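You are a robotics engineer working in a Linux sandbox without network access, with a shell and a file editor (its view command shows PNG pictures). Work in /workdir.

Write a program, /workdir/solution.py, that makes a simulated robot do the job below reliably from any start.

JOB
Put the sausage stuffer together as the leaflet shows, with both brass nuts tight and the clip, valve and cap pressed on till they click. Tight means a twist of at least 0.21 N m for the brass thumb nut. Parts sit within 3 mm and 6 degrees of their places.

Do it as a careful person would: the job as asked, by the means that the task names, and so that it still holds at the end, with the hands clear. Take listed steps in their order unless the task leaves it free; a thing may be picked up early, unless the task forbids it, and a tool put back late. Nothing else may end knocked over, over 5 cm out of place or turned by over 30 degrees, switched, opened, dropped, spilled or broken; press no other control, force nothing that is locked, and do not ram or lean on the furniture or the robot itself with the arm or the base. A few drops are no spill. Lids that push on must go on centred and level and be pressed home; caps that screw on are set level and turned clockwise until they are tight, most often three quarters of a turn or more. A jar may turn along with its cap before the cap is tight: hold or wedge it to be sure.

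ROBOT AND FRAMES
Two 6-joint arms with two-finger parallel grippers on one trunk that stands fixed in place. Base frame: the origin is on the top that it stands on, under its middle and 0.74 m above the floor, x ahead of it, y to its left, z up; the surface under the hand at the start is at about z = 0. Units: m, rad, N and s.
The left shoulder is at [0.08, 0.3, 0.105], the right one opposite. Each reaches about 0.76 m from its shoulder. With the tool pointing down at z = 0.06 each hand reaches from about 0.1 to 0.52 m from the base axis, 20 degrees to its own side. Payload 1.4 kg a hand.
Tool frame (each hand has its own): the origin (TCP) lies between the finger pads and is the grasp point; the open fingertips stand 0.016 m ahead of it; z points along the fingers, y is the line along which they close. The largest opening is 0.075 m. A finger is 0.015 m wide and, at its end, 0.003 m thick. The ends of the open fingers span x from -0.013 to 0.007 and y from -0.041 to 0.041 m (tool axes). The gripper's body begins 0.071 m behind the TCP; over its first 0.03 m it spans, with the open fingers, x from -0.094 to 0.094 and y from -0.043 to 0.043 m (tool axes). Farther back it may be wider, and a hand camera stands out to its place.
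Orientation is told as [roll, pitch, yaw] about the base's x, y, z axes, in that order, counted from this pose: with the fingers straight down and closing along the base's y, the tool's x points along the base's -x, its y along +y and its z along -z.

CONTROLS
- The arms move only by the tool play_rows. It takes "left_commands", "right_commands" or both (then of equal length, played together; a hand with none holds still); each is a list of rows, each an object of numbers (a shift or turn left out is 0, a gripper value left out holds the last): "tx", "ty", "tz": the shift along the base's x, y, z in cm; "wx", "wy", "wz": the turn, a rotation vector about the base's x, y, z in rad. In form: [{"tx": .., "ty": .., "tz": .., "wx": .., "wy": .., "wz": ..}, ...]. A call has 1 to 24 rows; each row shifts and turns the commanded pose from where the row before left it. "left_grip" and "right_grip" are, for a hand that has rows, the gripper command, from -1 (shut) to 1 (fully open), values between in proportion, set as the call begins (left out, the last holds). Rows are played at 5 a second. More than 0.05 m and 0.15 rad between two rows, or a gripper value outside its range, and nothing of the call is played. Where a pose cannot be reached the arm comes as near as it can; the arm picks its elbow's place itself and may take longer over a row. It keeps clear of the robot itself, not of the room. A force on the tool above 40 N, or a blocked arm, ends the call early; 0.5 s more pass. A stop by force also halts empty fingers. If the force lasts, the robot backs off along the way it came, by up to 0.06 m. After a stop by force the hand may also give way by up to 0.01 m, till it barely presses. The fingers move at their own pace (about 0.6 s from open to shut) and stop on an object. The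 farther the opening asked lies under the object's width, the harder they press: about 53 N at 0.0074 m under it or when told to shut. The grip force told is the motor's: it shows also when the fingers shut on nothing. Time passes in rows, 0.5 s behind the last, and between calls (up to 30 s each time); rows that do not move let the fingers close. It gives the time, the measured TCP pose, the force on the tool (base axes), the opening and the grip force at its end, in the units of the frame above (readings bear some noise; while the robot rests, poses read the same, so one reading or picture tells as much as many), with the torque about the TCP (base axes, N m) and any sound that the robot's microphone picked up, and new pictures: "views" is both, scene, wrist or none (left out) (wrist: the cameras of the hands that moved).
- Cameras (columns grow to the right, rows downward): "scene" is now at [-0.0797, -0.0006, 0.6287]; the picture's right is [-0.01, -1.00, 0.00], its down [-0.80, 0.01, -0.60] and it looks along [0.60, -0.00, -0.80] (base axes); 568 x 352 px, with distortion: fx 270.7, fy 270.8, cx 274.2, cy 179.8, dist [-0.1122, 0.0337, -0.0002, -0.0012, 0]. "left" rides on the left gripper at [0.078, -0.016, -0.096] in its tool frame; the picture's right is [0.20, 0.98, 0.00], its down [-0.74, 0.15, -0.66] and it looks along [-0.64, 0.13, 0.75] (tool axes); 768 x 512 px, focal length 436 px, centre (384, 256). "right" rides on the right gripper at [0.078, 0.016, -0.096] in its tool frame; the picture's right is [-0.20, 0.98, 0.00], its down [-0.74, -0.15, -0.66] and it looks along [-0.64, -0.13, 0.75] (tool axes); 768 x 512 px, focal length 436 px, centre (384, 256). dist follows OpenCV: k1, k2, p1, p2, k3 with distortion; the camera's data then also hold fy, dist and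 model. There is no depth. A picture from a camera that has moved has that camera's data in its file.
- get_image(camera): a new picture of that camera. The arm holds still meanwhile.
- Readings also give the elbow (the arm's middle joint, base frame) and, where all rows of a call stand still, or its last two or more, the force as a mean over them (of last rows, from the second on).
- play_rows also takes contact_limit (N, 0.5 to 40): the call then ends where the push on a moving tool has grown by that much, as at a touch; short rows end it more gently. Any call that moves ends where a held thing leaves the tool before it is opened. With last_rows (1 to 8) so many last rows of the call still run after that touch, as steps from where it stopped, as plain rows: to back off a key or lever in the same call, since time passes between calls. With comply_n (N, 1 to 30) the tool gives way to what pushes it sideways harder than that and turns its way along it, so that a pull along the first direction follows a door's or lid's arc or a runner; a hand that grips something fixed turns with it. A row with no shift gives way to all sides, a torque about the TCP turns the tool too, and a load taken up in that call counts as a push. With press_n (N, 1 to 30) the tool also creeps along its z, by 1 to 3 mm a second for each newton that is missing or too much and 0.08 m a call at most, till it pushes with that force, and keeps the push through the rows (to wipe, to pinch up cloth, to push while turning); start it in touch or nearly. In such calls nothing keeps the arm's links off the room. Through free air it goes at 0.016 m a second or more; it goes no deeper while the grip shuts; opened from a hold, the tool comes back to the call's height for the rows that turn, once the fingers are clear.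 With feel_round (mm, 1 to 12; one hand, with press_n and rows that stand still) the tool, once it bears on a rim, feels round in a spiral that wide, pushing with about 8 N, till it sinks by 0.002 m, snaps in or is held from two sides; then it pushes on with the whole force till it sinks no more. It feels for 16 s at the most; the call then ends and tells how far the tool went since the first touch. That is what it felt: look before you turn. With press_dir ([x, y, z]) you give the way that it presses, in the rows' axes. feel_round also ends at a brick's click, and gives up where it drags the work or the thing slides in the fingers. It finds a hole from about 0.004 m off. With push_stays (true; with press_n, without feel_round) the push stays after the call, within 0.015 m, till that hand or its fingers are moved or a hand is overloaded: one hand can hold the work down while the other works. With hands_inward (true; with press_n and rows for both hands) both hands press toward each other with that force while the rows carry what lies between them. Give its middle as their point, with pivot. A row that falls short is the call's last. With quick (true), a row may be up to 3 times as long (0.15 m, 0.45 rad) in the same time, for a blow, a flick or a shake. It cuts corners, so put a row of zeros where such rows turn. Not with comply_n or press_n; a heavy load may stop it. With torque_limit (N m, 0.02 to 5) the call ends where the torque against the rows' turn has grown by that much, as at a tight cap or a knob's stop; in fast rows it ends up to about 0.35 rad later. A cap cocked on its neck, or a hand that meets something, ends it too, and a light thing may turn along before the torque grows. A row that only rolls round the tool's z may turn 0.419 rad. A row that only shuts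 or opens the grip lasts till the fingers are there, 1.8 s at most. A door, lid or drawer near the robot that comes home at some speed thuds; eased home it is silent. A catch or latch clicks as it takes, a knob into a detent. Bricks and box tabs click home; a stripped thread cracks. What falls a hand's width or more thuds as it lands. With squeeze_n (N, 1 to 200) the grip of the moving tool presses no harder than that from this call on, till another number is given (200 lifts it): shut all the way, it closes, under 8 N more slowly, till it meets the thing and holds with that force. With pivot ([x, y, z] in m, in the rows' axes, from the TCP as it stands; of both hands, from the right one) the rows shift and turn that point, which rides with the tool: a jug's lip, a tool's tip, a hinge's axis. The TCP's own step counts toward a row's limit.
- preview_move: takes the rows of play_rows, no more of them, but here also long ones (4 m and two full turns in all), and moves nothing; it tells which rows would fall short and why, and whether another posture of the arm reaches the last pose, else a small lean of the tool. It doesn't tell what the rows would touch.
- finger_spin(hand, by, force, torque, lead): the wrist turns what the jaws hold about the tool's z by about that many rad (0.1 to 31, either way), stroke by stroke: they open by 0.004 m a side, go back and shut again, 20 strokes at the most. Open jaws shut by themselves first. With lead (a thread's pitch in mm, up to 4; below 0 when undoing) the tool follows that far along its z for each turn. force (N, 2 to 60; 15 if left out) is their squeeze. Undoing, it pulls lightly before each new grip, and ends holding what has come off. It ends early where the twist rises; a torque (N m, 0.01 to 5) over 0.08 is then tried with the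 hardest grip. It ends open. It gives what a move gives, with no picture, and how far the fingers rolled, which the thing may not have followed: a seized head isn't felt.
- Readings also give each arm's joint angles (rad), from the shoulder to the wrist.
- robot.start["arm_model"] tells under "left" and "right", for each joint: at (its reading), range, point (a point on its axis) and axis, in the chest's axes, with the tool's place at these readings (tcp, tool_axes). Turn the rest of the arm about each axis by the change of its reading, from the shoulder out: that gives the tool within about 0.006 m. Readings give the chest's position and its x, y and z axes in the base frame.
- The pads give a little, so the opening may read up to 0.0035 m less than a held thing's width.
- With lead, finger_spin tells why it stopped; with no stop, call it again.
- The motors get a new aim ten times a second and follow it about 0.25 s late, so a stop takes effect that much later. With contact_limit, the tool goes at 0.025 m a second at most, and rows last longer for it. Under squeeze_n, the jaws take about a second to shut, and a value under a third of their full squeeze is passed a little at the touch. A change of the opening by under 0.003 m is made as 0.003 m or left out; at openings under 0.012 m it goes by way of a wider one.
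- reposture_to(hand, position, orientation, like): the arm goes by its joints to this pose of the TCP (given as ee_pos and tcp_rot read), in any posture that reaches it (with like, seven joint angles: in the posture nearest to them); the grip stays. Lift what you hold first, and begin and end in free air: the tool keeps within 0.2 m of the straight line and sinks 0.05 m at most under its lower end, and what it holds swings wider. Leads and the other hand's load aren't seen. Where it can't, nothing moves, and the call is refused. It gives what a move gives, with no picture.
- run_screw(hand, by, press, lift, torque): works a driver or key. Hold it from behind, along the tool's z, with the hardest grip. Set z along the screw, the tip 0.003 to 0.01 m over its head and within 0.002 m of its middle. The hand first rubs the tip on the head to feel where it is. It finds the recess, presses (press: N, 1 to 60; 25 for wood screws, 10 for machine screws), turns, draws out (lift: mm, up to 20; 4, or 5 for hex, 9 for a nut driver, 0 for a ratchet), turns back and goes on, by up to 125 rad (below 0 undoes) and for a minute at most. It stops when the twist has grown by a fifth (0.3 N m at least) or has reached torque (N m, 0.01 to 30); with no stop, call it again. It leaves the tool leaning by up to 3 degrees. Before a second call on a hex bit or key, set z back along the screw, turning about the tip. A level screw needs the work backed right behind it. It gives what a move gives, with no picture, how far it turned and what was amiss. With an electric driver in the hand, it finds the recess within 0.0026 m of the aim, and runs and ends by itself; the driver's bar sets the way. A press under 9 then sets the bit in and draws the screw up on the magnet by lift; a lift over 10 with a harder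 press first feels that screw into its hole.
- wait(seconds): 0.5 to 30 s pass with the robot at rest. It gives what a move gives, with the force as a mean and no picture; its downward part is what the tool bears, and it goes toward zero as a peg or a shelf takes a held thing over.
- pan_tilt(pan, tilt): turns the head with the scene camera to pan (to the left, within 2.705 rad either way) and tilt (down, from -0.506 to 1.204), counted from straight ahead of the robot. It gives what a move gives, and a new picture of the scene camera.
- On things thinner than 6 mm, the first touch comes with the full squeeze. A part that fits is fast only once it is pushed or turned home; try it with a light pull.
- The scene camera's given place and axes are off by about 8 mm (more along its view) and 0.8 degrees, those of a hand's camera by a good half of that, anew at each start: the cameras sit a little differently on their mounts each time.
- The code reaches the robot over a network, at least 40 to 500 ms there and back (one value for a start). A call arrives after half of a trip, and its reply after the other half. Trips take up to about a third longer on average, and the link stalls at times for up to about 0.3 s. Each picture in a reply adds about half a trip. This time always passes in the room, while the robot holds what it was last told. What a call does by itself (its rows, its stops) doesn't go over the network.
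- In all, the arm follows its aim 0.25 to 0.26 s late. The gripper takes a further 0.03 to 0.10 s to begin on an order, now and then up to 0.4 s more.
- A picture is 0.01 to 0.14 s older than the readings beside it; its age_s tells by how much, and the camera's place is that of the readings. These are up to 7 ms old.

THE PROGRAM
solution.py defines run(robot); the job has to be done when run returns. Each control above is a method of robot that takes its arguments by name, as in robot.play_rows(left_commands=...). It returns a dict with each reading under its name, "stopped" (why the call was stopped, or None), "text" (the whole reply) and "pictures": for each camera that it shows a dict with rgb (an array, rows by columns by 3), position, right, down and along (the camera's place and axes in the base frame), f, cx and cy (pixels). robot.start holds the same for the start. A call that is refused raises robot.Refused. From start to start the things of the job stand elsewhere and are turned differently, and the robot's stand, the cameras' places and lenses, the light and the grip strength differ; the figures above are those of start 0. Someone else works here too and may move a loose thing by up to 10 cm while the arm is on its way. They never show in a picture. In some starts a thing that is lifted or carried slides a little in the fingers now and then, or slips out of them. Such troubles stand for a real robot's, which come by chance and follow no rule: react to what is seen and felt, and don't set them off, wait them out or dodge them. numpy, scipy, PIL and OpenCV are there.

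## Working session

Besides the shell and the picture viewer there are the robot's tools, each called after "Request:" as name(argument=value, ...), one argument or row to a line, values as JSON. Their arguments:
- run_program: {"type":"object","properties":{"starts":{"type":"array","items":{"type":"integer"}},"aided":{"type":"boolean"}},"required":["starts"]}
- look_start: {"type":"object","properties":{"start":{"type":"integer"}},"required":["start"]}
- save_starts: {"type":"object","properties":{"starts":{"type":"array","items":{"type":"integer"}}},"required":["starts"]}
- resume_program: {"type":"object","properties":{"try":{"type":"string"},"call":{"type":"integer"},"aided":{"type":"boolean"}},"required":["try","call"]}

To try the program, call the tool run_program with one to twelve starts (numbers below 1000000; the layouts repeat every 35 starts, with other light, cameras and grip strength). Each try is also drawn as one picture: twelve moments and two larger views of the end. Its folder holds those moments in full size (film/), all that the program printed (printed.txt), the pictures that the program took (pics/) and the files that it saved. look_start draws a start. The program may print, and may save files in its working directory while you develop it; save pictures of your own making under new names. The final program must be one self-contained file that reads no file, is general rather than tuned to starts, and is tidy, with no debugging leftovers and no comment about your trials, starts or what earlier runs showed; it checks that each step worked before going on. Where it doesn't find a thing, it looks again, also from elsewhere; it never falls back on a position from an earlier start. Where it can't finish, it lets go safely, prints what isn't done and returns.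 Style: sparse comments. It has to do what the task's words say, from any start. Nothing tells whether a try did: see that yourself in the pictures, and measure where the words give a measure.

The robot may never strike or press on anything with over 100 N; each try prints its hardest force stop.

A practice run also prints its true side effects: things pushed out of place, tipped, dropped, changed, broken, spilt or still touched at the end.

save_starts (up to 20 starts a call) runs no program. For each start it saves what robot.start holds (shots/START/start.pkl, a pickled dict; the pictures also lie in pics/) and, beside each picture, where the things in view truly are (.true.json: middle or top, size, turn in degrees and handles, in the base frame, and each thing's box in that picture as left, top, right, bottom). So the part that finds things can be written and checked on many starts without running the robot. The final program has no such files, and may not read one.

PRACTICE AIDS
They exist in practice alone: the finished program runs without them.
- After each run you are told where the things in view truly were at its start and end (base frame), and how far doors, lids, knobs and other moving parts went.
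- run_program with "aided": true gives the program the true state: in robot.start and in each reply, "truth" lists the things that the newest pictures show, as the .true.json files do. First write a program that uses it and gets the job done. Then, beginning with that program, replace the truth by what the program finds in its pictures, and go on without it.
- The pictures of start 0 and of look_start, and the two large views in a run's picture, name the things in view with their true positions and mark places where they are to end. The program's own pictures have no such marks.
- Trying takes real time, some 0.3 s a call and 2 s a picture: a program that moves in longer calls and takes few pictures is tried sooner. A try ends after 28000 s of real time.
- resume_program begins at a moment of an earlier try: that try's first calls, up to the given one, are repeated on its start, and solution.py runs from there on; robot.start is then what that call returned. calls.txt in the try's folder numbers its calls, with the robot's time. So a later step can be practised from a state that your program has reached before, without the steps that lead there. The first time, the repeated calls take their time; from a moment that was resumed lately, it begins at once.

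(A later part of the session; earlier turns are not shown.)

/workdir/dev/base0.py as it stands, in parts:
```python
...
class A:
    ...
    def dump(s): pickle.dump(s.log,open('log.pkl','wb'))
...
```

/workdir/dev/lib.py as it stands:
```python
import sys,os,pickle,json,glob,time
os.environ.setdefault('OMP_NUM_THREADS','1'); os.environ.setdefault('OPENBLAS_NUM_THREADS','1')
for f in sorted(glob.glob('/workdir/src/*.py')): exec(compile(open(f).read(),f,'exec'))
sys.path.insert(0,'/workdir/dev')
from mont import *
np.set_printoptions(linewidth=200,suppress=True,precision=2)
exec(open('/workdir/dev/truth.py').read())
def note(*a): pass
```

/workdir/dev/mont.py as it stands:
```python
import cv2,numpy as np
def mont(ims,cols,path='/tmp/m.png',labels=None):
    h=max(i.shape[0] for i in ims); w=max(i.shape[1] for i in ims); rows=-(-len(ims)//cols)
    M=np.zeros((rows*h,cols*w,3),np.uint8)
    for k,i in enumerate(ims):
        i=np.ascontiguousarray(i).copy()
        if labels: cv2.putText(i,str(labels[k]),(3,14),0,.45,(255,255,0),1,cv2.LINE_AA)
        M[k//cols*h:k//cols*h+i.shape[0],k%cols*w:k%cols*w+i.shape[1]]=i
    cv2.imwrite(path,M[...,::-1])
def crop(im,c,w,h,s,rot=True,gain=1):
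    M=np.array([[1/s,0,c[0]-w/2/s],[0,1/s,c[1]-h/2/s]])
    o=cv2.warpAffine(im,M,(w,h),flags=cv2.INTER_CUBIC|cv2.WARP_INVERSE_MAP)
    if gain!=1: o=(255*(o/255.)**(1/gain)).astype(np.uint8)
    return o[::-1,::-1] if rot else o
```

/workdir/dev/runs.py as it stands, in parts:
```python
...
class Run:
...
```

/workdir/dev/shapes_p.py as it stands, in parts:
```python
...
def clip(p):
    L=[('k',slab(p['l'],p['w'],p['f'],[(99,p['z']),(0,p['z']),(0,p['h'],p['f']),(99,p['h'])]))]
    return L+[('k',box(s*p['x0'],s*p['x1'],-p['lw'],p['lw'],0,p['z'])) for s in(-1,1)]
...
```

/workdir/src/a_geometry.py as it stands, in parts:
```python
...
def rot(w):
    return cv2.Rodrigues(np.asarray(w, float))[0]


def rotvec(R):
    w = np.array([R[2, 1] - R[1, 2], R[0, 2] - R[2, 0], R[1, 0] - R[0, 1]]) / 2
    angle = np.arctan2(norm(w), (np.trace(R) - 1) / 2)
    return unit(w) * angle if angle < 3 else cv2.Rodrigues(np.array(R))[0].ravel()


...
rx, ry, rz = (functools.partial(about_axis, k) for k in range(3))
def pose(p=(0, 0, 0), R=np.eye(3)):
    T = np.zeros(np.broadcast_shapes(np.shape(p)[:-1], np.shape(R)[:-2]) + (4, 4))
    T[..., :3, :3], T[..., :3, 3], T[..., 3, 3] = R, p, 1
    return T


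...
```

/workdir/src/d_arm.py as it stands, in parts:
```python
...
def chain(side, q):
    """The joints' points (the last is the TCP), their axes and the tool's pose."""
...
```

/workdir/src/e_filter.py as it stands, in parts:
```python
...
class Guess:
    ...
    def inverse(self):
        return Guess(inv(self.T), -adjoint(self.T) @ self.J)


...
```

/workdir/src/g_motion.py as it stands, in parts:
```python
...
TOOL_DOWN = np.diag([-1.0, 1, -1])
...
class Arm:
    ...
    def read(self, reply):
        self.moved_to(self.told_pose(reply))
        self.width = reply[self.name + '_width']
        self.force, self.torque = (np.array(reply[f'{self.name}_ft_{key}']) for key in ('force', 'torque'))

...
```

```bash
cd /workdir && cat > /tmp/exp1.py <<'EOF'
import pickle,time
def run(robot):
    t0=time.time(); log=[(0,'start',{},dict(robot.start,pictures={}))]
    def call(name,**kw):
        r=getattr(robot,name)(**kw); log.append((len(log),name,kw,dict(r,pictures={}))); return r
    def mv(rows,waits=3,**kw):
        call('play_rows',right_commands=rows,**kw)
        for _ in range(waits): call('wait',seconds=0.5)
    call('wait',seconds=0.5)
    mv([dict(tx=-2,ty=0,tz=0.5)]*4,5)
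    for ax in ('tz','tx'):
        for s in (-1,1): mv([{ax:s*1.0}]*3,4)
    for s in (-1,1):
        for k in range(4): mv([dict(tz=s*0.15)],2)
    for s in (-1,1):
        for k in range(4): mv([dict(tx=s*0.15)],2)
    for s in (-1,1): mv([dict(tz=s*0.1)]*15,3)
    for s in (-1,1): mv([dict(tz=s*0.5)]*3,3,contact_limit=20)
    for s in (-1,1): mv([dict(tz=s*1.0)]*3+[dict(tz=0)]*6,2)
    for k in range(4): call('wait',seconds=2)
    pickle.dump(log,open('log.pkl','wb'))
    print(t0%10000,time.time()%10000,len(log),log[-1][3]['time_s'])
EOF
cp /tmp/exp1.py solution.py
```

```text
(no output)
```

Request:
run_program(
  starts=[12,11,9],
)

```text
start 12: the program ran to its end; ended at 134 s after 101 calls; force stops 0; side effects: none; picture: runs/014_start12/film.png
truly, at the start (base frame, m): stuffer frame middle [0.345, 0.057, 0.086], turned -89.0 degrees; drip pan middle [0.388, 0.44, 0.007], turned -89.0 degrees; filled barrel middle [0.425, 0.221, 0.048], turned -92.0 degrees; stuffing horn middle [0.271, 0.289, 0.012], turned -89.0 degrees; piston middle [0.481, 0.39, 0.018], turned -8.0 degrees; gear yoke middle [0.286, -0.17, 0.023], turned -19.0 degrees; toothed rod middle [0.444, -0.099, 0.075], turned -83.0 degrees; crank middle [0.207, -0.305, 0.01], turned 164.0 degrees; horn clip middle [0.315, 0.374, 0.009], turned 25.0 degrees; air valve middle [0.377, -0.269, 0.007], turned -173.0 degrees; brass thumb nut middle [0.322, -0.311, 0.009], turned 77.0 degrees; brass thumb nut middle [0.451, -0.192, 0.019], turned -19.0 degrees; rod cap middle [0.491, -0.253, 0.021], turned 58.0 degrees; parts board middle [0.457, -0.203, 0.017], turned -83.0 degrees; drying arm middle [0.398, -0.497, 0.019], turned -90.0 degrees; drying arm middle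 [0.438, -0.497, 0.019], turned -90.0 degrees
truly, at the end (base frame, m): stuffer frame middle [0.345, 0.057, 0.086], turned -89.0 degrees; drip pan middle [0.388, 0.44, 0.007], turned -89.0 degrees; filled barrel middle [0.425, 0.221, 0.048], turned -92.0 degrees; stuffing horn middle [0.271, 0.289, 0.012], turned -89.0 degrees; piston middle [0.481, 0.39, 0.018], turned -8.0 degrees; gear yoke middle [0.286, -0.17, 0.023], turned -19.0 degrees; toothed rod middle [0.444, -0.099, 0.075], turned -83.0 degrees; crank middle [0.207, -0.305, 0.01], turned 164.0 degrees; horn clip middle [0.315, 0.374, 0.009], turned 25.0 degrees; air valve middle [0.377, -0.269, 0.007], turned -173.0 degrees; brass thumb nut middle [0.322, -0.311, 0.009], turned 77.0 degrees; brass thumb nut middle [0.451, -0.192, 0.019], turned -19.0 degrees; rod cap middle [0.491, -0.253, 0.021], turned 58.0 degrees; parts board middle [0.457, -0.203, 0.017], turned -83.0 degrees; drying arm middle [0.318, -0.497, 0.019], turned -90.0 degrees; drying arm middle [0.358, -0.497, 0.019], turned -90.0 degrees
3037.61639380455 3128.5520918369293 102 133.8

start 11: the program ran to its end; ended at 153 s after 101 calls; force stops 0; side effects: none; picture: runs/014_start11/film.png
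truly, at the start (base frame, m): stuffer frame middle [0.386, 0.054, 0.086], turned -90.0 degrees; drip pan middle [0.154, 0.134, 0.007], turned -105.0 degrees; filled barrel middle [0.414, 0.252, 0.048], turned -111.0 degrees; stuffing horn middle [0.21, 0.221, 0.012], turned -76.0 degrees; piston middle [0.397, 0.451, 0.018], turned -147.0 degrees; gear yoke middle [0.21, -0.231, 0.023], turned -92.0 degrees; toothed rod middle [0.451, -0.09, 0.075], turned -94.0 degrees; crank middle [0.311, -0.121, 0.01], turned 92.0 degrees; horn clip middle [0.279, 0.392, 0.009], turned -28.0 degrees; air valve middle [0.291, -0.237, 0.007], turned -41.0 degrees; brass thumb nut middle [0.388, -0.392, 0.009], turned 90.0 degrees; brass thumb nut middle [0.553, -0.289, 0.009], turned 22.0 degrees; rod cap middle [0.235, -0.112, 0.011], turned 73.0 degrees; parts board middle [0.445, -0.195, 0.017], turned -94.0 degrees; drying arm middle [0.398, -0.497, 0.019], turned -90.0 degrees; drying arm middle [0.438, -0.497, 0.019], turned -90.0 degrees
truly, at the end (base frame, m): stuffer frame middle [0.386, 0.054, 0.086], turned -90.0 degrees; drip pan middle [0.154, 0.134, 0.007], turned -105.0 degrees; filled barrel middle [0.414, 0.252, 0.048], turned -111.0 degrees; stuffing horn middle [0.21, 0.221, 0.012], turned -76.0 degrees; piston middle [0.397, 0.451, 0.018], turned -147.0 degrees; gear yoke middle [0.21, -0.231, 0.023], turned -92.0 degrees; toothed rod middle [0.451, -0.09, 0.075], turned -94.0 degrees; crank middle [0.311, -0.121, 0.01], turned 92.0 degrees; horn clip middle [0.279, 0.392, 0.009], turned -28.0 degrees; air valve middle [0.291, -0.237, 0.007], turned -41.0 degrees; brass thumb nut middle [0.388, -0.392, 0.009], turned 90.0 degrees; brass thumb nut middle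 [0.553, -0.289, 0.009], turned 22.0 degrees; rod cap middle [0.235, -0.112, 0.011], turned 73.0 degrees; parts board middle [0.445, -0.195, 0.017], turned -94.0 degrees; drying arm middle [0.318, -0.497, 0.019], turned -90.0 degrees; drying arm middle [0.358, -0.497, 0.019], turned -90.0 degrees
3037.7142646312714 3141.902914047241 102 152.5

start 9: the program ran to its end; ended at 123 s after 101 calls; force stops 0; side effects: none; picture: runs/014_start9/film.png
truly, at the start (base frame, m): stuffer frame middle [0.401, -0.036, 0.086], turned -91.0 degrees; drip pan middle [0.155, 0.016, 0.007], turned 147.0 degrees; filled barrel middle [0.463, 0.134, 0.048], turned -108.0 degrees; stuffing horn middle [0.393, 0.282, 0.012], turned -57.0 degrees; piston middle [0.617, 0.2, 0.018], turned 6.0 degrees; gear yoke middle [0.211, -0.249, 0.023], turned -82.0 degrees; toothed rod middle [0.433, -0.264, 0.075], turned -91.0 degrees; crank middle [0.322, -0.415, 0.01], turned -71.0 degrees; horn clip middle [0.169, 0.233, 0.009], turned -3.0 degrees; air valve middle [0.365, -0.179, 0.007], turned -93.0 degrees; brass thumb nut middle [0.522, -0.358, 0.009], turned 83.0 degrees; brass thumb nut middle [0.628, -0.397, 0.009], turned -165.0 degrees; rod cap middle [0.506, -0.286, 0.011], turned -112.0 degrees; parts board middle [0.43, -0.369, 0.017], turned -92.0 degrees; broccoli rabe bundle middle [0.393, 0.455, 0.026], turned 50.0 degrees; broccoli rabe bundle middle [0.323, 0.455, 0.026], turned -20.0 degrees
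truly, at the end (base frame, m): stuffer frame middle [0.401, -0.036, 0.086], turned -91.0 degrees; drip pan middle [0.155, 0.016, 0.007], turned 147.0 degrees; filled barrel middle [0.463, 0.134, 0.048], turned -108.0 degrees; stuffing horn middle [0.393, 0.282, 0.012], turned -57.0 degrees; piston middle [0.617, 0.2, 0.018], turned 6.0 degrees; gear yoke middle [0.211, -0.249, 0.023], turned -82.0 degrees; toothed rod middle [0.433, -0.264, 0.075], turned -91.0 degrees; crank middle [0.322, -0.415, 0.01], turned -71.0 degrees; horn clip middle [0.169, 0.233, 0.009], turned -3.0 degrees; air valve middle [0.365, -0.179, 0.007], turned -93.0 degrees; brass thumb nut middle [0.522, -0.358, 0.009], turned 83.0 degrees; brass thumb nut middle [0.628, -0.397, 0.009], turned -165.0 degrees; rod cap middle [0.506, -0.286, 0.011], turned -112.0 degrees; broccoli rabe bundle middle [0.393, 0.455, 0.026], turned 50.0 degrees; parts board middle [0.43, -0.369, 0.017], turned -92.0 degrees; broccoli rabe bundle middle [0.323, 0.455, 0.026], turned -20.0 degrees
3037.495394706726 3121.443289756775 102 122.7
```

```bash
cd /workdir && cat > /tmp/a1.py <<'EOF'
exec(open('/workdir/dev/lib.py').read())
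log=pickle.load(open(sys.argv[1],'rb'))
def told(r,n='right'):
    a,b,c=r[n+'_tcp_rot']; return pose(r[n+'_ee_pos'],rz(c)@ry(b)@rx(a)@TOOL_DOWN)
C=told(log[0][3]); q0=inverse(-1,C); a0=q0; P0=C[:3,3]
f=lambda v:' '.join('%6.1f'%np.clip(x*1e3,-999,999) for x in v)
for c,name,kw,r in log[1:]:
    for row in kw.get('right_commands',[]):
        C=pose(C[:3,3]+np.array([row.get(k,0) for k in('tx','ty','tz')])/100,rot([row.get(k,0) for k in('wx','wy','wz')])@C[:3,:3])
    q=inverse(-1,told(r)); a=inverse(-1,C)
    print('%3d %5.1f %s'%(c,r['time_s'],name[0]),'da',f((a-a0)[1:4]) if name[0]=='p' else ' '*20,'| dq',f((q-q0)[1:4]),'| lag',f(a-q),'| xyz',f(told(r)[:3,3]-C[:3,3]))
    q0,a0=q,a
EOF
python3 /tmp/a1.py runs/014_start9/log.pkl
```

```text
  1   1.1 w da                      | dq    0.5   -1.1    0.6 | lag   -0.5   -0.5    1.1   -0.6   -0.0   -0.5 | xyz    0.1    0.2    0.1
  2   2.5 p da -317.2  327.7  -10.5 | dq -314.1  332.0  -12.9 | lag   -1.8   -3.6   -3.1    1.8    0.1   -0.8 | xyz   -0.1    0.5   -1.6
  3   3.6 w da                      | dq   -3.3    1.3    2.0 | lag   -2.4   -0.4   -4.4   -0.2    0.1   -1.4 | xyz   -1.0    0.7   -1.0
  4   4.8 w da                      | dq   -0.4    0.4   -0.0 | lag   -2.4    0.0   -4.8   -0.2    0.1   -1.4 | xyz   -1.1    0.7   -1.0
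  5   5.9 w da                      | dq   -0.0    0.4   -0.4 | lag   -2.4    0.1   -5.3    0.2    0.1   -1.4 | xyz   -1.1    0.7   -1.1
  6   7.0 w da                      | dq    0.0    0.0    0.0 | lag   -2.4    0.1   -5.3    0.2    0.1   -1.4 | xyz   -1.1    0.7   -1.1
  7   8.1 w da                      | dq   -0.4    0.4   -0.0 | lag   -2.4    0.4   -5.7    0.3    0.1   -1.4 | xyz   -1.2    0.7   -1.1
  8   9.3 p da   -4.1  123.7 -119.6 | dq   -1.1  117.1 -107.0 | lag    0.5   -2.6    0.9  -12.3    0.2   -0.5 | xyz   -2.7   -0.1    0.1
  9  10.4 w da                      | dq    0.9    3.7   -9.6 | lag    1.3   -3.4   -2.8   -2.7    0.1   -0.7 | xyz   -1.3   -0.3   -1.3
 10  11.6 w da                      | dq   -0.4    0.8   -0.4 | lag    1.3   -3.1   -3.6   -2.3    0.1   -0.7 | xyz   -1.4   -0.3   -1.4
 11  12.7 w da                      | dq    0.0    0.0    0.0 | lag    1.3   -3.1   -3.6   -2.3    0.1   -0.7 | xyz   -1.4   -0.3   -1.4
 12  13.8 w da                      | dq    0.0    0.0    0.0 | lag    1.3   -3.1   -3.6   -2.3    0.1   -0.7 | xyz   -1.4   -0.3   -1.4
 13  15.0 p da    4.1 -123.7  119.6 | dq    0.3 -116.8   98.5 | lag   -1.7    0.7  -10.5   18.8   -0.2   -1.7 | xyz    2.2    0.5   -2.8
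 14  16.1 w da                      | dq    1.4   -3.9   10.5 | lag   -0.3   -0.7   -6.6    8.3   -0.0   -0.3 | xyz    0.6    0.1   -1.9
 15  17.2 w da                      | dq    0.0   -0.4    0.4 | lag   -0.3   -0.8   -6.1    7.9   -0.0   -0.3 | xyz    0.6    0.1   -1.8
 16  18.4 w da                      | dq    0.4   -0.4    0.0 | lag   -0.3   -1.1   -5.7    7.9   -0.0   -0.3 | xyz    0.7    0.1   -1.8
 17  19.5 w da                      | dq    0.0   -0.4    0.4 | lag   -0.3   -1.2   -5.3    7.5   -0.0   -0.3 | xyz    0.7    0.1   -1.7
 18  20.7 p da -114.5  121.6   -7.1 | dq -113.5  114.9   -0.4 | lag   -1.1   -2.2    1.4    0.8   -0.0   -1.1 | xyz    0.6    0.3   -0.2
 19  21.8 w da                      | dq   -2.2    4.5   -0.3 | lag   -0.7   -0.1   -3.1    1.1    0.0   -0.7 | xyz   -0.4    0.2   -0.7
 20  23.0 w da                      | dq   -0.0    0.4   -0.4 | lag   -0.7   -0.0   -3.5    1.5    0.0   -0.7 | xyz   -0.4    0.2   -0.8
 21  24.1 w da                      | dq   -0.4    0.4   -0.0 | lag   -0.7    0.4   -3.9    1.5    0.0   -0.7 | xyz   -0.5    0.2   -0.8
 22  25.2 w da                      | dq    0.0    0.0    0.0 | lag   -0.7    0.4   -3.9    1.5    0.0   -0.7 | xyz   -0.5    0.2   -0.8
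 23  26.4 p da  114.5 -121.6    7.1 | dq  109.9 -116.8   -0.1 | lag    1.1    4.9   -8.7    8.7   -0.1    0.1 | xyz    0.0   -0.3   -1.0
 24  27.5 w da                      | dq    1.9   -1.3   -0.6 | lag    0.8    3.1   -7.4    9.3   -0.1   -0.2 | xyz    0.5   -0.2   -1.2
 25  28.6 w da                      | dq    0.0    0.0    0.0 | lag    0.8    3.1   -7.4    9.3   -0.1   -0.2 | xyz    0.5   -0.2   -1.2
 26  29.8 w da                      | dq    0.8   -1.7    0.9 | lag    0.4    2.2   -5.7    8.4   -0.1   -0.6 | xyz    0.7   -0.1   -1.0
 27  30.9 w da                      | dq    0.4   -0.4    0.0 | lag    0.4    1.9   -5.2    8.4   -0.1   -0.6 | xyz    0.8   -0.1   -1.0
 28  31.7 p da   -0.5    6.6   -6.0 | dq    0.0    0.0    0.0 | lag    0.4    1.3    1.3    2.4   -0.1   -0.6 | xyz    0.8   -0.1    0.5
 29  32.8 w da                      | dq    0.0    0.0    0.0 | lag    0.4    1.3    1.3    2.4   -0.1   -0.6 | xyz    0.8   -0.1    0.5
 30  33.9 w da                      | dq    0.4   -0.4    0.0 | lag    0.4    0.9    1.8    2.3   -0.1   -0.6 | xyz    0.9   -0.1    0.5
 31  34.8 p da   -0.5    6.5   -6.0 | dq   -1.9    7.4   -2.5 | lag    2.1    2.4    0.9   -1.2   -0.0   -0.9 | xyz   -0.2   -0.5    0.8
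 32  35.9 w da                      | dq    1.0   -0.0    1.0 | lag    1.1    1.4    0.9   -2.2    0.0    0.1 | xyz   -0.4   -0.3    0.6
 33  37.0 w da                      | dq   -0.0    0.4   -0.4 | lag    1.1    1.4    0.4   -1.8    0.0    0.1 | xyz   -0.4   -0.3    0.5
 34  37.8 p da   -0.5    6.5   -6.0 | dq    0.5    2.2   -0.7 | lag    0.8    0.4    4.7   -7.2    0.0   -0.2 | xyz   -0.7   -0.2    1.4
 35  39.0 w da                      | dq   -0.1    1.7   -1.6 | lag    0.8    0.6    3.0   -5.6    0.0   -0.2 | xyz   -0.7   -0.2    1.0
 36  40.1 w da                      | dq   -0.4    0.9   -0.4 | lag    0.8    1.0    2.1   -5.1    0.0   -0.2 | xyz   -0.8   -0.2    0.9
 37  40.9 p da   -0.4    6.4   -6.0 | dq    2.0    4.8   -2.8 | lag    1.5   -1.5    3.8   -8.3    0.1    0.5 | xyz   -1.1   -0.4    0.8
 38  42.0 w da                      | dq   -0.1    2.1   -2.0 | lag    1.5   -1.3    1.7   -6.3    0.1    0.5 | xyz   -1.1   -0.4    0.3
 39  43.1 w da                      | dq    0.0    0.0    0.0 | lag    1.5   -1.3    1.7   -6.3    0.1    0.5 | xyz   -1.1   -0.4    0.3
 40  43.9 p da    0.4   -6.4    6.0 | dq   -1.7    0.8   -1.1 | lag   -1.6    0.9   -5.6    0.8    0.0   -1.6 | xyz   -1.1    0.5   -1.0
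 41  45.0 w da                      | dq    0.0   -0.4    0.4 | lag   -1.6    0.8   -5.2    0.4    0.0   -1.6 | xyz   -1.1    0.5   -0.9
 42  46.2 w da                      | dq    0.4   -0.9    0.4 | lag   -1.6    0.4   -4.3   -0.1    0.0   -1.6 | xyz   -1.0    0.5   -0.8
 43  47.0 p da    0.5   -6.5    6.0 | dq    0.0   -6.1    1.0 | lag   -1.7    0.8   -4.7    4.9   -0.0   -1.7 | xyz    0.1    0.5   -1.0
 44  48.1 w da                      | dq    0.0    0.0    0.0 | lag   -1.7    0.8   -4.7    4.9   -0.0   -1.7 | xyz    0.1    0.5   -1.0
 45  49.2 w da                      | dq    0.4   -0.9    0.4 | lag   -1.7    0.4   -3.9    4.5   -0.0   -1.7 | xyz    0.2    0.5   -0.9
 46  50.1 p da    0.5   -6.5    6.0 | dq   -0.7   -6.5    1.3 | lag   -0.7    1.7   -3.9    9.2   -0.1   -0.7 | xyz    1.3    0.2   -0.8
 47  51.2 w da                      | dq   -0.4   -0.0    0.4 | lag   -0.7    2.0   -3.9    8.9   -0.1   -0.7 | xyz    1.2    0.2   -0.7
 48  52.3 w da                      | dq    0.0    0.0    0.0 | lag   -0.7    2.0   -3.9    8.9   -0.1   -0.7 | xyz    1.2    0.2   -0.7
 49  53.1 p da    0.5   -6.6    6.0 | dq    2.5   -8.7    6.3 | lag   -0.4    0.1   -1.8    8.7   -0.1   -0.4 | xyz    1.7    0.1   -0.7
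 50  54.2 w da                      | dq   -1.5    0.9    0.6 | lag   -0.4    1.6   -2.6    8.0   -0.1   -0.4 | xyz    1.3    0.1   -0.5
 51  55.4 w da                      | dq    0.4   -0.4    0.0 | lag   -0.4    1.2   -2.2    8.0   -0.1   -0.4 | xyz    1.4    0.1   -0.5
 52  56.2 p da   -5.8    6.5   -0.7 | dq   -0.8    0.9   -0.1 | lag   -0.7   -3.8    3.4    7.4   -0.1   -0.7 | xyz    2.7    0.2   -0.5
 53  57.3 w da                      | dq   -0.7   -0.0    0.7 | lag   -1.0   -3.1    3.5    6.7   -0.1   -1.0 | xyz    2.5    0.3   -0.3
 54  58.4 w da                      | dq    1.8   -1.7    1.9 | lag   -1.0   -5.0    5.2    4.8   -0.1   -1.0 | xyz    2.5    0.3   -0.3
 55  59.2 p da   -5.8    6.4   -0.7 | dq   -2.7    7.8   -2.2 | lag   -1.6   -8.1    3.8    6.3   -0.0   -1.6 | xyz    2.7    0.5   -1.4
 56  60.3 w da                      | dq   -0.4    0.4   -0.0 | lag   -1.6   -7.7    3.3    6.4   -0.0   -1.6 | xyz    2.6    0.5   -1.4
 57  61.5 w da                      | dq   -0.4    0.4   -0.0 | lag   -1.6   -7.3    2.9    6.4   -0.0   -1.6 | xyz    2.5    0.5   -1.4
 58  62.3 p da   -5.8    6.4   -0.6 | dq   -6.0    7.8    0.2 | lag    0.5   -7.1    1.5    5.6   -0.0   -0.5 | xyz    2.0   -0.1   -1.6
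 59  63.4 w da                      | dq   -0.3   -0.0    0.4 | lag    0.2   -6.8    1.5    5.3   -0.0   -0.8 | xyz    1.9    0.0   -1.5
 60  64.5 w da                      | dq    0.0    0.0    0.0 | lag    0.2   -6.8    1.5    5.3   -0.0   -0.8 | xyz    1.9    0.0   -1.5
 61  65.3 p da   -5.8    6.3   -0.6 | dq   -8.9    7.6   -0.6 | lag    0.0   -3.6    0.3    5.3   -0.0    0.0 | xyz    1.5    0.0   -1.0
 62  66.5 w da                      | dq    1.4   -1.3    1.8 | lag    0.0   -5.0    1.5    3.5    0.0    0.0 | xyz    1.4    0.0   -1.0
 63  67.6 w da                      | dq    0.0    0.0    0.0 | lag    0.0   -5.0    1.5    3.5    0.0    0.0 | xyz    1.4    0.0   -1.0
 64  68.4 p da    5.8   -6.3    0.6 | dq    0.3   -4.4   -1.0 | lag   -0.0    0.4   -0.4    5.0   -0.1   -0.0 | xyz    1.1    0.0   -0.2
 65  69.5 w da                      | dq    0.4   -0.4    0.0 | lag   -0.0    0.0    0.0    5.0   -0.1   -0.0 | xyz    1.2    0.0   -0.2
 66  70.6 w da                      | dq    0.0    0.0    0.0 | lag   -0.0    0.0    0.0    5.0   -0.1   -0.0 | xyz    1.2    0.0   -0.2
 67  71.5 p da    5.8   -6.4    0.6 | dq    1.5   -1.7    0.2 | lag   -0.0    4.2   -4.7    5.4   -0.1   -0.0 | xyz    0.1    0.0   -0.2
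 68  72.6 w da                      | dq    2.0   -2.6    0.6 | lag   -0.4    2.3   -2.1    4.8   -0.1   -0.4 | xyz    0.6    0.1   -0.1
 69  73.7 w da                      | dq    0.4   -0.4    0.0 | lag   -0.4    1.9   -1.7    4.8   -0.1   -0.4 | xyz    0.7    0.1   -0.1
 70  74.5 p da    5.8   -6.4    0.7 | dq    4.5   -4.7    0.1 | lag    2.0    3.1   -3.5    5.3   -0.1   -1.0 | xyz    0.4   -0.5   -0.2
 71  75.6 w da                      | dq    1.2   -1.3    0.1 | lag    1.1    2.0   -2.1    5.2   -0.1    0.1 | xyz    0.7   -0.3   -0.2
 72  76.7 w da                      | dq    0.4   -0.4    0.0 | lag    1.1    1.6   -1.7    5.2   -0.1    0.1 | xyz    0.8   -0.3   -0.2
 73  77.6 p da    5.8   -6.5    0.7 | dq    1.8   -0.8   -1.0 | lag    0.8    5.5   -7.4    6.8   -0.1   -0.2 | xyz   -0.2   -0.2   -0.5
 74  78.7 w da                      | dq    0.0   -0.4    0.4 | lag    0.8    5.5   -6.9    6.4   -0.1   -0.2 | xyz   -0.2   -0.2   -0.4
 75  79.8 w da                      | dq    0.4   -0.4    0.0 | lag    0.8    5.1   -6.5    6.4   -0.1   -0.2 | xyz   -0.1   -0.2   -0.4
 76  83.4 p da   -3.8   63.8  -60.1 | dq    2.1   51.6  -44.7 | lag    0.8   -0.8    5.8   -9.0    0.1   -0.2 | xyz   -0.8   -0.2    1.4
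 77  84.5 w da                      | dq   -0.0    0.4   -0.4 | lag    0.8   -0.8    5.4   -8.6    0.1   -0.2 | xyz   -0.8   -0.2    1.3
 78  85.7 w da                      | dq    0.0    0.0    0.0 | lag    0.8   -0.8    5.4   -8.6    0.1   -0.2 | xyz   -0.8   -0.2    1.3
 79  86.8 w da                      | dq   -0.4    0.8   -0.4 | lag    0.8   -0.4    4.5   -8.1    0.1   -0.2 | xyz   -0.9   -0.2    1.2
 80  90.4 p da    3.8  -63.8   60.1 | dq    2.7  -55.0   41.2 | lag   -0.7    0.7   -4.4   10.7   -0.1   -0.7 | xyz    1.6    0.2   -1.2
 81  91.5 w da                      | dq   -0.0   -0.4    2.5 | lag   -1.0    0.7   -3.9    8.3   -0.1   -1.0 | xyz    1.1    0.3   -1.0
 82  92.6 w da                      | dq    0.0    0.0    0.0 | lag   -1.0    0.7   -3.9    8.3   -0.1   -1.0 | xyz    1.1    0.3   -1.0
 83  93.7 w da                      | dq    0.0    0.0    0.0 | lag   -1.0    0.7   -3.9    8.3   -0.1   -1.0 | xyz    1.1    0.3   -1.0
 84  95.0 p da   -3.8   63.8  -60.1 | dq   -0.9   56.6  -41.7 | lag   -1.9   -2.2    3.3  -10.1    0.1    0.1 | xyz   -1.6    0.5    0.6
 85  96.1 w da                      | dq    0.3    0.4   -3.6 | lag   -0.3   -2.5    2.9   -6.5    0.1   -0.3 | xyz   -0.8    0.1    0.3
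 86  97.2 w da                      | dq   -0.4    0.4   -0.0 | lag   -0.3   -2.1    2.5   -6.4    0.1   -0.3 | xyz   -0.9    0.1    0.3
 87  98.3 w da                      | dq   -0.0    0.4   -0.4 | lag   -0.3   -2.1    2.1   -6.0    0.1   -0.3 | xyz   -0.9    0.1    0.2
 88  99.5 p da    3.8  -63.8   60.1 | dq    0.6  -57.8   43.2 | lag   -0.7    1.1   -3.9   10.8   -0.1   -0.7 | xyz    1.7    0.2   -1.0
 89 100.7 w da                      | dq   -0.6   -0.5    4.0 | lag   -0.7    1.7   -3.5    6.8   -0.1   -0.7 | xyz    0.8    0.2   -0.6
 90 101.8 w da                      | dq    0.0   -0.4    0.4 | lag   -0.7    1.7   -3.0    6.4   -0.1   -0.7 | xyz    0.8    0.2   -0.5
 91 102.9 w da                      | dq    0.4   -0.4    0.0 | lag   -0.7    1.3   -2.6    6.3   -0.1   -0.7 | xyz    0.9    0.2   -0.5
 92 105.3 p da   -4.1  123.7 -119.6 | dq   -0.7  120.1 -108.4 | lag   -1.6   -2.1    0.9   -4.8    0.1   -1.6 | xyz   -0.9    0.5   -0.1
 93 106.5 w da                      | dq    0.0    0.4   -0.4 | lag   -1.6   -2.1    0.6   -4.4    0.1   -1.6 | xyz   -0.9    0.5   -0.2
 94 107.6 w da                      | dq   -0.4    0.4   -0.0 | lag   -1.6   -1.7    0.1   -4.4    0.1   -1.6 | xyz   -1.0    0.5   -0.2
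 95 110.0 p da    4.1 -123.7  119.6 | dq    1.3 -118.7  106.5 | lag   -1.3    1.1   -4.8    8.7   -0.1   -1.3 | xyz    1.0    0.4   -1.1
 96 111.1 w da                      | dq    0.4   -0.4    0.0 | lag   -1.3    0.7   -4.4    8.7   -0.1   -1.3 | xyz    1.1    0.4   -1.1
 97 112.2 w da                      | dq    0.4   -0.9    0.4 | lag   -1.3    0.3   -3.5    8.2   -0.1   -1.3 | xyz    1.2    0.4   -1.0
 98 114.8 w da                      | dq    0.4   -0.4    0.0 | lag   -1.3   -0.1   -3.1    8.2   -0.1   -1.3 | xyz    1.3    0.4   -1.0
 99 117.5 w da                      | dq   -1.8    1.3   -1.5 | lag   -1.4    1.7   -4.4    9.7   -0.1   -1.4 | xyz    1.3    0.4   -0.9
100 120.1 w da                      | dq    0.4   -0.4    0.0 | lag   -1.4    1.3   -3.9    9.6   -0.1   -1.4 | xyz    1.4    0.4   -0.9
101 122.7 w da                      | dq    0.0    0.0    0.0 | lag   -1.4    1.3   -3.9    9.6   -0.1   -1.4 | xyz    1.4    0.4   -0.9
```

```bash
cd /workdir && grep -n "reply:" runs/013_start11/log.txt | cut -c1-420 | awk '{k=substr($0,index($0,"reply:"),60)} !(k in s){s[k]=1; print}' | head -30; python3 - <<'EOF'
import pickle
log=pickle.load(open('/workdir/runs/013_start11/log.pkl','rb'))
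for c,n,kw,r in log:
    if c in (57,): print(r['text']); print(r.keys())
for c,n,kw,r in log:
    if r.get('stopped'): print(c,r['stopped'])
EOF
```

```text
120:#135 273s    reply: stopped in row 3 (left hand): the force on the tool changed by as much as was asked; the commanded pose now lies on the row's line, as far along as the tool got
134:#149 291s    reply: stopped in row 8 (left hand): the force on the tool changed by as much as was asked; the commanded pose now lies on the row's line, as far along as the tool got
180:#187 356s    reply: heard: snap
212:#228 430s    reply: stopped in row 4 (left hand): the force on the tool changed by as much as was asked; the commanded pose now lies on the row's line, as far along as the tool got
244:#276 537s    reply: stopped in row 3 (right hand): the force on the tool changed by as much as was asked; the commanded pose now lies on the row's line, as far along as the tool got
245:#277 539s    reply: stopped in row 1 (right hand): the force on the tool changed by as much as was asked; the commanded pose now lies on the row's line, as far along as the tool got
time_s: 142.0
left_ee_pos: [0.3013, 0.42, 0.3857]
left_tcp_rot: [0.007, -0.974, 0.484]
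left_ft_force: [-0.7, -1.2, 0.8]
left_mean force: [0.05, -0.18, 0.29]
left_ft_torque: [-0.05, 0.04, -0.01]
left_width: 0.075
left_grasp_force: 0.0
left_joint angles: [-0.438, -0.3, 0.0, 1.196, 1.274, 1.616, 0.026]
left_elbow: [0.0071, 0.275, 0.3571]
right_ee_pos: [0.3098, 0.0609, 0.045]
right_tcp_rot: [-0.011, -0.173, 1.539]
right_ft_force: [-2.1, -2.9, 4.2]
right_mean force: [-0.63, -1.01, 4.49]
right_ft_torque: [-0.03, -0.06, 0.06]
right_width: 0.049
right_grasp_force: 59.2
right_joint angles: [0.986, 0.689, 0.0, 1.199, 1.101, 1.491, -0.546]
right_elbow: [0.1641, -0.143, 0.3091]
right joints allow a turn about the tool's z of: [2.618, -1.396]
chest position: [-0.0001, -0.0, 0.1052]
chest axes: [[1.0, 0.0, 0.0001], [0.0, 1.0, 0.0], [-0.0001, 0.0, 1.0]]
head pan, tilt: [0.07, 0.965]
dict_keys(['stopped', 'text', 'time_s', 'left_ee_pos', 'left_tcp_rot', 'left_ft_force', 'left_mean force', 'left_ft_torque', 'left_width', 'left_grasp_force', 'left_joint angles', 'left_elbow', 'right_ee_pos', 'right_tcp_rot', 'right_ft_force', 'right_mean force', 'right_ft_torque', 'right_width', 'right_grasp_force', 'right_joint angles', 'right_elbow', "right joints allow a turn about the tool's z of", 'chest position', 'chest axes', 'head pan, tilt', 'truth', 'pictures'])
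135 stopped in row 3 (left hand): the force on the tool changed by as much as was asked; the commanded pose now lies on the row's line, as far along as the tool got
149 stopped in row 8 (left hand): the force on the tool changed by as much as was asked; the commanded pose now lies on the row's line, as far along as the tool got
228 stopped in row 4 (left hand): the force on the tool changed by as much as was asked; the commanded pose now lies on the row's line, as far along as the tool got
276 stopped in row 3 (right hand): the force on the tool changed by as much as was asked; the commanded pose now lies on the row's line, as far along as the tool got
277 stopped in row 1 (right hand): the force on the tool changed by as much as was asked; the commanded pose now lies on the row's line, as far along as the tool got
```

```bash
cd /workdir && python3 - <<'EOF'
exec(open('/workdir/dev/runs.py').read())
R=Run('013')
def told(r,n):
    a,b,c=r[n+'_tcp_rot']; return pose(r[n+'_ee_pos'],rz(c)@ry(b)@rx(a)@TOOL_DOWN)
C={n:told(R.log[0][3],n) for n in('left','right')}
f=lambda v:' '.join('%6.1f'%np.clip(x*1e3,-999,999) for x in v)
show=set()
for c,name,kw,r in R.log[1:]:
    if name=='play_rows' and ('press_n' in kw or r['stopped']): show|=set(range(c-2,c+9))
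for c,name,kw,r in R.log[1:]:
    if name!='play_rows': continue
    for n,side in (('left',1),('right',-1)):
        if n+'_commands' not in kw: continue
        C0=C[n]
        for row in kw[n+'_commands']:
            C[n]=pose(C[n][:3,3]+np.array([row.get(k,0) for k in('tx','ty','tz')])/100,rot([row.get(k,0) for k in('wx','wy','wz')])@C[n][:3,:3])
        T=told(r,n)
        if c in show: print(c,n[0],'cmd step',f(C[n][:3,3]-C0[:3,3]),'pos',f(T[:3,3]),'cmd-pos',f(C[n][:3,3]-T[:3,3]),'rot',f(rotvec(C[n][:3,:3]@T[:3,:3].T)),'F',r[n+'_ft_force'],'S' if r['stopped'] else '', 'P%d'%kw['press_n'] if 'press_n' in kw else '','c' if 'contact_limit' in kw else '','g' if n+'_grip' in kw else '')
EOF
```

```text
55 r cmd step    1.2    2.1    0.5 pos  310.6   61.6   48.5 cmd-pos   -1.0    0.7   -0.4 rot    6.5    5.5  -12.1 F [-5.2, -6.7, -1.9]   c 
57 r cmd step    0.0    0.0    0.0 pos  309.8   60.9   45.0 cmd-pos   -0.2    1.4    3.1 rot    8.5    5.4  -10.1 F [-2.1, -2.9, 4.2]  P5  
59 r cmd step    0.0    0.0    0.0 pos  310.0   61.5   42.8 cmd-pos   -0.4    0.8    5.3 rot    6.6    8.5   -9.5 F [1.2, 2.2, 0.8]    g
60 r cmd step   -0.2   -2.1   14.3 pos  311.3   60.6   52.5 cmd-pos   -1.9   -0.4    9.9 rot    6.2    7.4    1.8 F [-0.3, 1.2, -2.8]    
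61 r cmd step    1.0   -7.1   32.4 pos  310.7   55.6   85.1 cmd-pos   -0.3   -2.4    9.7 rot   -3.1   -4.7    5.8 F [-0.3, 0.5, -3.2]    
63 r cmd step   76.8 -303.8  253.0 pos  387.0 -249.5  339.1 cmd-pos    0.1   -1.2    8.7 rot    9.0  -12.2  -11.0 F [1.5, -0.5, 0.5]    
64 r cmd step -100.1 -177.6   74.9 pos  286.3 -426.3  414.4 cmd-pos    0.7   -2.0    8.3 rot    2.0  -18.0  -10.0 F [0.8, -0.7, 3.1]    
65 l cmd step   68.0 -163.5 -239.3 pos  365.7  260.1  148.3 cmd-pos    4.1   -1.7   -0.2 rot   -8.3  -11.1  -28.0 F [-0.7, 0.3, 1.7]    
93 l cmd step   -0.1   -0.0   -8.5 pos  413.0   36.8  100.7 cmd-pos    9.5   -1.7    3.8 rot    0.1  -48.1   -9.6 F [0.4, 0.8, -2.4]   c 
95 l cmd step    0.0    0.0    0.0 pos  413.0   36.4   97.7 cmd-pos    9.5   -1.3    6.8 rot    1.0  -41.6   -6.9 F [-1.0, 2.6, 4.7]  P8  
97 l cmd step    0.0    0.0    0.0 pos  420.1   34.3   98.7 cmd-pos    2.4    0.8    5.8 rot    2.9  -12.9   -4.0 F [-1.6, 2.5, 0.5]    g
98 l cmd step   -7.8    2.5   11.3 pos  417.5   35.7  108.0 cmd-pos   -2.8    1.8    7.8 rot    5.1    9.7    0.9 F [5.3, -1.8, 0.4]    
99 l cmd step  -22.4   12.3   23.4 pos  396.5   48.8  130.0 cmd-pos   -4.2    1.0    9.3 rot   -6.4   12.1    1.8 F [-0.6, 0.7, -3.3]    
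101 l cmd step -205.0  186.1  -59.6 pos  187.8  232.3   73.0 cmd-pos   -0.5    3.6    6.6 rot    7.0  -11.0   17.8 F [2.0, 0.5, 1.6]    
102 l cmd step    0.0    0.0    0.0 pos  187.7  232.3   72.6 cmd-pos   -0.4    3.6    7.0 rot    5.9   -4.1    9.8 F [1.7, 0.7, 1.2]    g
133 l cmd step   -3.9    3.4   -0.8 pos  364.4   68.0   75.0 cmd-pos   -3.1    0.9    4.8 rot    1.3   12.3   -4.5 F [-4.3, 3.1, -1.8]    
134 l cmd step    3.1   -3.0    0.6 pos  363.8   67.8   74.3 cmd-pos    0.6   -2.0    6.1 rot  -13.7   -3.6   -1.6 F [-3.3, 4.0, -0.4]    
135 l cmd step    0.2   -0.6   -8.5 pos  364.7   66.2   73.2 cmd-pos   -0.2   -0.9   -1.3 rot   -2.5   -8.8   10.1 F [-2.9, 4.7, -1.9] S  c 
136 l cmd step   -1.4    1.4    8.7 pos  364.5   65.5   78.7 cmd-pos   -1.4    1.2    1.8 rot    7.7  -10.4   17.4 F [1.0, -0.1, -2.7]    
137 l cmd step   -0.7    1.4    1.3 pos  362.9   66.8   79.9 cmd-pos   -0.5    1.3    2.0 rot    9.1   -8.3   15.9 F [0.0, 0.4, -3.4]    
139 l cmd step    3.6   -0.9   -6.1 pos  363.9   68.1   77.4 cmd-pos    2.1   -0.9   -1.7 rot    3.9   -8.8   -0.4 F [0.4, -1.2, 2.2]    
140 l cmd step    1.9    0.7    0.6 pos  364.9   67.9   77.0 cmd-pos    3.0    0.0   -0.7 rot    4.0  -15.4    2.7 F [-3.4, 3.0, -0.6]    
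141 l cmd step   -1.1   -2.6   -0.5 pos  365.5   67.2   77.3 cmd-pos    1.3   -1.9   -1.5 rot   -8.1   -4.7    6.7 F [-2.4, 3.6, -1.4]    
142 l cmd step   -3.5    2.4   -0.8 pos  365.0   67.7   76.1 cmd-pos   -1.7    0.0   -1.1 rot   -2.7    6.7    7.2 F [2.2, -2.2, 1.5]    
143 l cmd step    2.7   -3.4    0.5 pos  365.5   67.5   76.1 cmd-pos    0.6   -3.2   -0.6 rot  -14.6   -6.2    5.9 F [-3.1, 3.1, -3.1]    
147 l cmd step   -0.8   -0.5   -0.2 pos  364.6   67.0   76.3 cmd-pos   -1.6    1.4   -1.2 rot    7.1    5.2    5.8 F [2.5, -2.6, 0.6]    
148 l cmd step    1.6   -2.9   -9.2 pos  363.6   66.6   68.3 cmd-pos    1.0   -1.1   -2.5 rot    7.8   -4.4   -4.0 F [-0.6, 0.1, 1.6]   c 
149 l cmd step   -0.0   -0.5  -30.7 pos  364.2   67.3   50.7 cmd-pos    0.4   -2.3  -15.5 rot    4.3    2.1  -10.2 F [-3.2, 3.9, -1.7] S  c 
151 l cmd step    0.0    0.0    0.0 pos  364.4   67.2   49.4 cmd-pos    0.2   -2.2  -14.2 rot    2.4    0.3  -11.1 F [-5.6, 6.2, 4.2]  P5  
153 l cmd step    0.0    0.0    0.0 pos  364.1   67.3   48.5 cmd-pos    0.5   -2.3  -13.3 rot    1.4   -1.7   -9.6 F [-0.3, 1.1, 1.8]    g
154 l cmd step   -6.8    0.1   12.7 pos  358.7   64.8   57.1 cmd-pos   -1.0    0.4   -9.2 rot    0.6   -6.9   10.2 F [1.9, 0.7, -2.7]    
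155 l cmd step  -14.7    1.2   27.6 pos  343.4   64.7   84.9 cmd-pos   -0.3    1.7   -9.5 rot    3.8   -6.0   17.1 F [1.3, -0.4, -2.5]    
157 l cmd step  -90.1  284.6   -5.9 pos  255.7  350.6   81.2 cmd-pos   -2.8    0.4  -11.7 rot    7.7    2.7   14.5 F [2.9, -0.7, 2.0]    
158 l cmd step    0.0    0.0    0.0 pos  254.5  350.6   81.2 cmd-pos   -1.6    0.4  -11.7 rot    8.2    7.5    9.9 F [2.1, -0.7, 1.5]    g
185 l cmd step   -0.1   -0.1   -4.2 pos  381.3   67.5   65.4 cmd-pos    2.3   -2.5  -14.4 rot   -6.5   -1.0   -5.0 F [-3.4, -0.1, 5.3]   c 
187 l cmd step    0.0    0.0    0.0 pos  380.0   68.6   57.6 cmd-pos    3.6   -3.6   -6.6 rot  -10.9    4.2    1.8 F [-8.4, -0.2, 28.2]  P28  
189 l cmd step    0.0    0.0    0.0 pos  382.5   67.6   46.4 cmd-pos    1.1   -2.6    4.6 rot  -11.0   -0.8   -0.1 F [-1.1, 0.2, 2.1]    g
190 l cmd step   -6.4    0.8   12.5 pos  378.9   65.8   55.2 cmd-pos   -1.7   -0.1    8.3 rot   -0.5    1.7    8.8 F [-0.1, 0.5, -2.4]    
191 l cmd step  -19.4    5.5   37.3 pos  358.5   69.4   92.4 cmd-pos   -0.7    1.8    8.4 rot    7.5   -3.0   16.4 F [0.3, 1.1, -2.5]    
193 l cmd step   28.8  283.6   13.5 pos  386.1  358.1  108.2 cmd-pos    0.5   -3.3    6.1 rot  -13.6   -5.5  -16.5 F [-4.6, -1.5, -3.4]    
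194 l cmd step  -26.3  110.1  -15.6 pos  358.6  467.6   92.4 cmd-pos    1.7   -2.7    6.2 rot  -12.0  -15.8  -15.3 F [-3.1, -3.8, -2.0]    
195 l cmd step    0.0    0.0    0.0 pos  359.2  466.8   93.0 cmd-pos    1.1   -1.9    5.6 rot   -9.8   -8.7   -3.1 F [-1.3, -1.4, -0.5]    g
226 l cmd step    1.7   -2.0    0.4 pos  433.1   66.8  145.1 cmd-pos    3.7   -2.6    8.9 rot  -15.6  -15.4    7.8 F [0.1, 0.4, -2.8]    
227 l cmd step    0.2   -0.4    0.0 pos  433.4   66.3  145.5 cmd-pos    3.6   -2.5    8.5 rot  -16.3  -13.9    7.0 F [-2.8, 3.3, -3.3]    
228 l cmd step    0.0    0.5   -6.4 pos  432.9   65.6  138.6 cmd-pos    4.1   -1.3    9.0 rot   -6.4  -26.3   12.7 F [1.1, -0.1, 0.1] S  c 
229 l cmd step    2.6   -1.4  -17.7 pos  432.6   66.4  122.1 cmd-pos    7.1   -3.4    7.8 rot  -11.0  -40.8   19.7 F [2.9, -3.8, 6.0]   c 
231 l cmd step    0.0    0.0    0.0 pos  434.0   67.7  119.8 cmd-pos    5.7   -4.7   10.1 rot  -16.2  -13.3   15.1 F [-6.0, -0.1, 13.1]  P15  
233 l cmd step    0.0    0.0    0.0 pos  435.7   66.3  115.8 cmd-pos    4.0   -3.3   14.1 rot  -14.8  -16.1   14.7 F [-3.6, 1.3, 5.5]    g
234 l cmd step   -8.4   -1.0   11.1 pos  429.2   64.4  119.8 cmd-pos    2.0   -2.5   21.2 rot  -10.2  -26.6   15.2 F [0.4, 0.1, -2.9]    
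235 l cmd step  -21.0   -1.4   30.2 pos  406.6   59.4  149.2 cmd-pos    3.6    1.1   21.9 rot   -0.6  -33.8   25.5 F [0.6, 0.4, -3.3]    
237 l cmd step  -76.8  326.0  198.9 pos  331.6  389.4  351.3 cmd-pos    1.8   -2.8   18.7 rot    0.7  -17.6   -8.2 F [0.5, -1.8, -3.0]    
238 l cmd step  -46.4   27.4   30.4 pos  284.4  418.3  383.0 cmd-pos    2.6   -4.3   17.4 rot    1.0  -14.4   -8.9 F [1.3, -1.7, -2.5]    
239 r cmd step    7.4  194.4 -319.4 pos  295.7 -235.2   97.8 cmd-pos   -1.3    1.3    5.5 rot    0.8    6.5  -26.3 F [-0.6, 0.0, 1.7]    
274 r cmd step    1.1   -2.7   -0.9 pos  278.2 -379.4   26.7 cmd-pos    1.0   -2.8    5.4 rot   -7.2   14.7   -9.4 F [-1.4, 1.7, 1.6]    
275 r cmd step   -1.9    4.8    2.2 pos  277.1 -377.8   26.6 cmd-pos    0.2    0.4    7.7 rot    6.6    6.8    8.4 F [1.9, -1.5, -0.8]    
276 r cmd step    7.5    3.7  -10.6 pos  280.5 -372.4   20.5 cmd-pos    4.3   -1.3    3.2 rot   -4.7   -4.9   -2.7 F [-0.6, 3.6, 2.6] S  c 
277 r cmd step    4.3   -0.6   -2.6 pos  280.8 -372.1   20.3 cmd-pos    8.4   -2.2    0.8 rot   -5.5  -22.9  -10.7 F [-1.6, 2.6, 5.8] S  c 
```

```bash
cd /workdir && cat > /tmp/a2.py <<'EOF'
exec(open('/workdir/dev/lib.py').read())
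def told(r,n='right'):
    a,b,c=r[n+'_tcp_rot']; return pose(r[n+'_ee_pos'],rz(c)@ry(b)@rx(a)@TOOL_DOWN)
for d in sys.argv[1:]:
  log=pickle.load(open(d+'/log.pkl','rb'))
  C=told(log[0][3]); L=[];Tq=[]
  for c,name,kw,r in log[1:]:
    for row in kw.get('right_commands',[]):
        C=pose(C[:3,3]+np.array([row.get(k,0) for k in('tx','ty','tz')])/100,rot([row.get(k,0) for k in('wx','wy','wz')])@C[:3,:3])
    q=inverse(-1,told(r)); a=inverse(-1,C)
    pts,ax,T=chain(-1,q); F=np.array(r['right_ft_force']); M=np.array(r['right_ft_torque'])
    tau=np.einsum('jc,jc->j',ax,np.cross(T[:3,3]-pts[:6],F)+M)
    if name=='wait': L.append(a-q); Tq.append(tau)
  L=np.array(L);Tq=np.array(Tq)
  print(d)
  for j in range(6):
    A=np.c_[L[:,j],np.ones(len(L))]; k=np.linalg.lstsq(A,Tq[:,j],rcond=None)[0]
    print(j+1,'lag sd %.1f mrad, tau sd %.3f, k %.1f, resid %.3f'%(L[:,j].std()*1e3,Tq[:,j].std(),k[0],(A@k-Tq[:,j]).std()))
  if d==sys.argv[1]:
    for l,t in list(zip(L,Tq))[:60:2]: print((l*1e3)[1:4].round(1),t[1:4].round(2))
EOF
python3 /tmp/a2.py runs/014_start9 runs/014_start11 runs/014_start12
```

```text
runs/014_start9
1 lag sd 1.1 mrad, tau sd 0.142, k 18.8, resid 0.140
2 lag sd 2.6 mrad, tau sd 0.313, k 60.0, resid 0.272
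3 lag sd 3.4 mrad, tau sd 1.030, k -121.1, resid 0.944
4 lag sd 5.4 mrad, tau sd 0.673, k 54.1, resid 0.608
5 lag sd 0.1 mrad, tau sd 0.092, k 55.4, resid 0.092
6 lag sd 0.6 mrad, tau sd 0.035, k 22.8, resid 0.033
[-0.5  1.1 -0.6] [ 0.11 -0.04 -0.13]
[ 0.  -4.8 -0.2] [-0.22 -1.16 -0.8 ]
[ 0.1 -5.3  0.2] [-0.14 -1.27 -1.  ]
[-3.4 -2.8 -2.7] [-0.25 -1.38 -0.94]
[-3.1 -3.6 -2.3] [-0.15 -1.38 -1.07]
[-0.7 -6.6  8.3] [ 0.41  0.5  -0.04]
[-1.1 -5.7  7.9] [ 0.34  0.19 -0.22]
[-0.1 -3.1  1.1] [-0.23 -1.47 -1.04]
[ 0.4 -3.9  1.5] [-0.26 -1.19 -0.76]
[ 3.1 -7.4  9.3] [0.38 1.59 1.04]
[ 2.2 -5.7  8.4] [0.23 1.3  0.95]
[1.3 1.3 2.4] [0.36 1.18 0.71]
[ 1.4  0.9 -2.2] [-0.35 -0.36  0.04]
[ 0.6  3.  -5.6] [-0.45 -0.26  0.25]
[-1.3  1.7 -6.3] [-0.43 -0.55 -0.04]
[ 0.8 -5.2  0.4] [0.45 1.11 0.59]
[ 0.8 -4.7  4.9] [0.43 1.25 0.72]
[ 2.  -3.9  8.9] [0.68 1.51 0.66]
[ 1.6 -2.6  8. ] [0.41 1.3  0.71]
[-3.1  3.5  6.7] [-0.33 -0.67 -0.31]
[-7.7  3.3  6.4] [-0.23 -1.43 -1.12]
[-6.8  1.5  5.3] [-0.06 -0.7  -0.63]
[-5.   1.5  3.5] [-0.37 -1.73 -1.25]
[0. 0. 5.] [-0.02  0.34  0.3 ]
[ 2.3 -2.1  4.8] [0.34 1.23 0.73]
[ 2.  -2.1  5.2] [0.51 1.32 0.69]
[ 5.5 -6.9  6.4] [0.27 1.41 0.99]
[-0.8  5.4 -8.6] [-0.45 -0.77 -0.18]
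[-0.4  4.5 -8.1] [-0.22 -0.5  -0.18]
[ 0.7 -3.9  8.3] [0.24 0.35 0.04]
runs/014_start11
1 lag sd 0.8 mrad, tau sd 0.130, k 28.0, resid 0.128
2 lag sd 3.2 mrad, tau sd 0.294, k 38.7, resid 0.267
3 lag sd 3.2 mrad, tau sd 0.942, k -199.4, resid 0.697
4 lag sd 5.9 mrad, tau sd 0.611, k 53.9, resid 0.522
5 lag sd 0.1 mrad, tau sd 0.085, k 296.2, resid 0.082
6 lag sd 0.7 mrad, tau sd 0.028, k -4.3, resid 0.028
runs/014_start12
1 lag sd 0.8 mrad, tau sd 0.137, k 8.3, resid 0.136
2 lag sd 2.6 mrad, tau sd 0.304, k 54.4, resid 0.270
3 lag sd 2.5 mrad, tau sd 0.961, k -297.2, resid 0.603
4 lag sd 5.1 mrad, tau sd 0.609, k 55.4, resid 0.540
5 lag sd 0.6 mrad, tau sd 0.095, k -25.2, resid 0.094
6 lag sd 0.9 mrad, tau sd 0.032, k 3.2, resid 0.032
```

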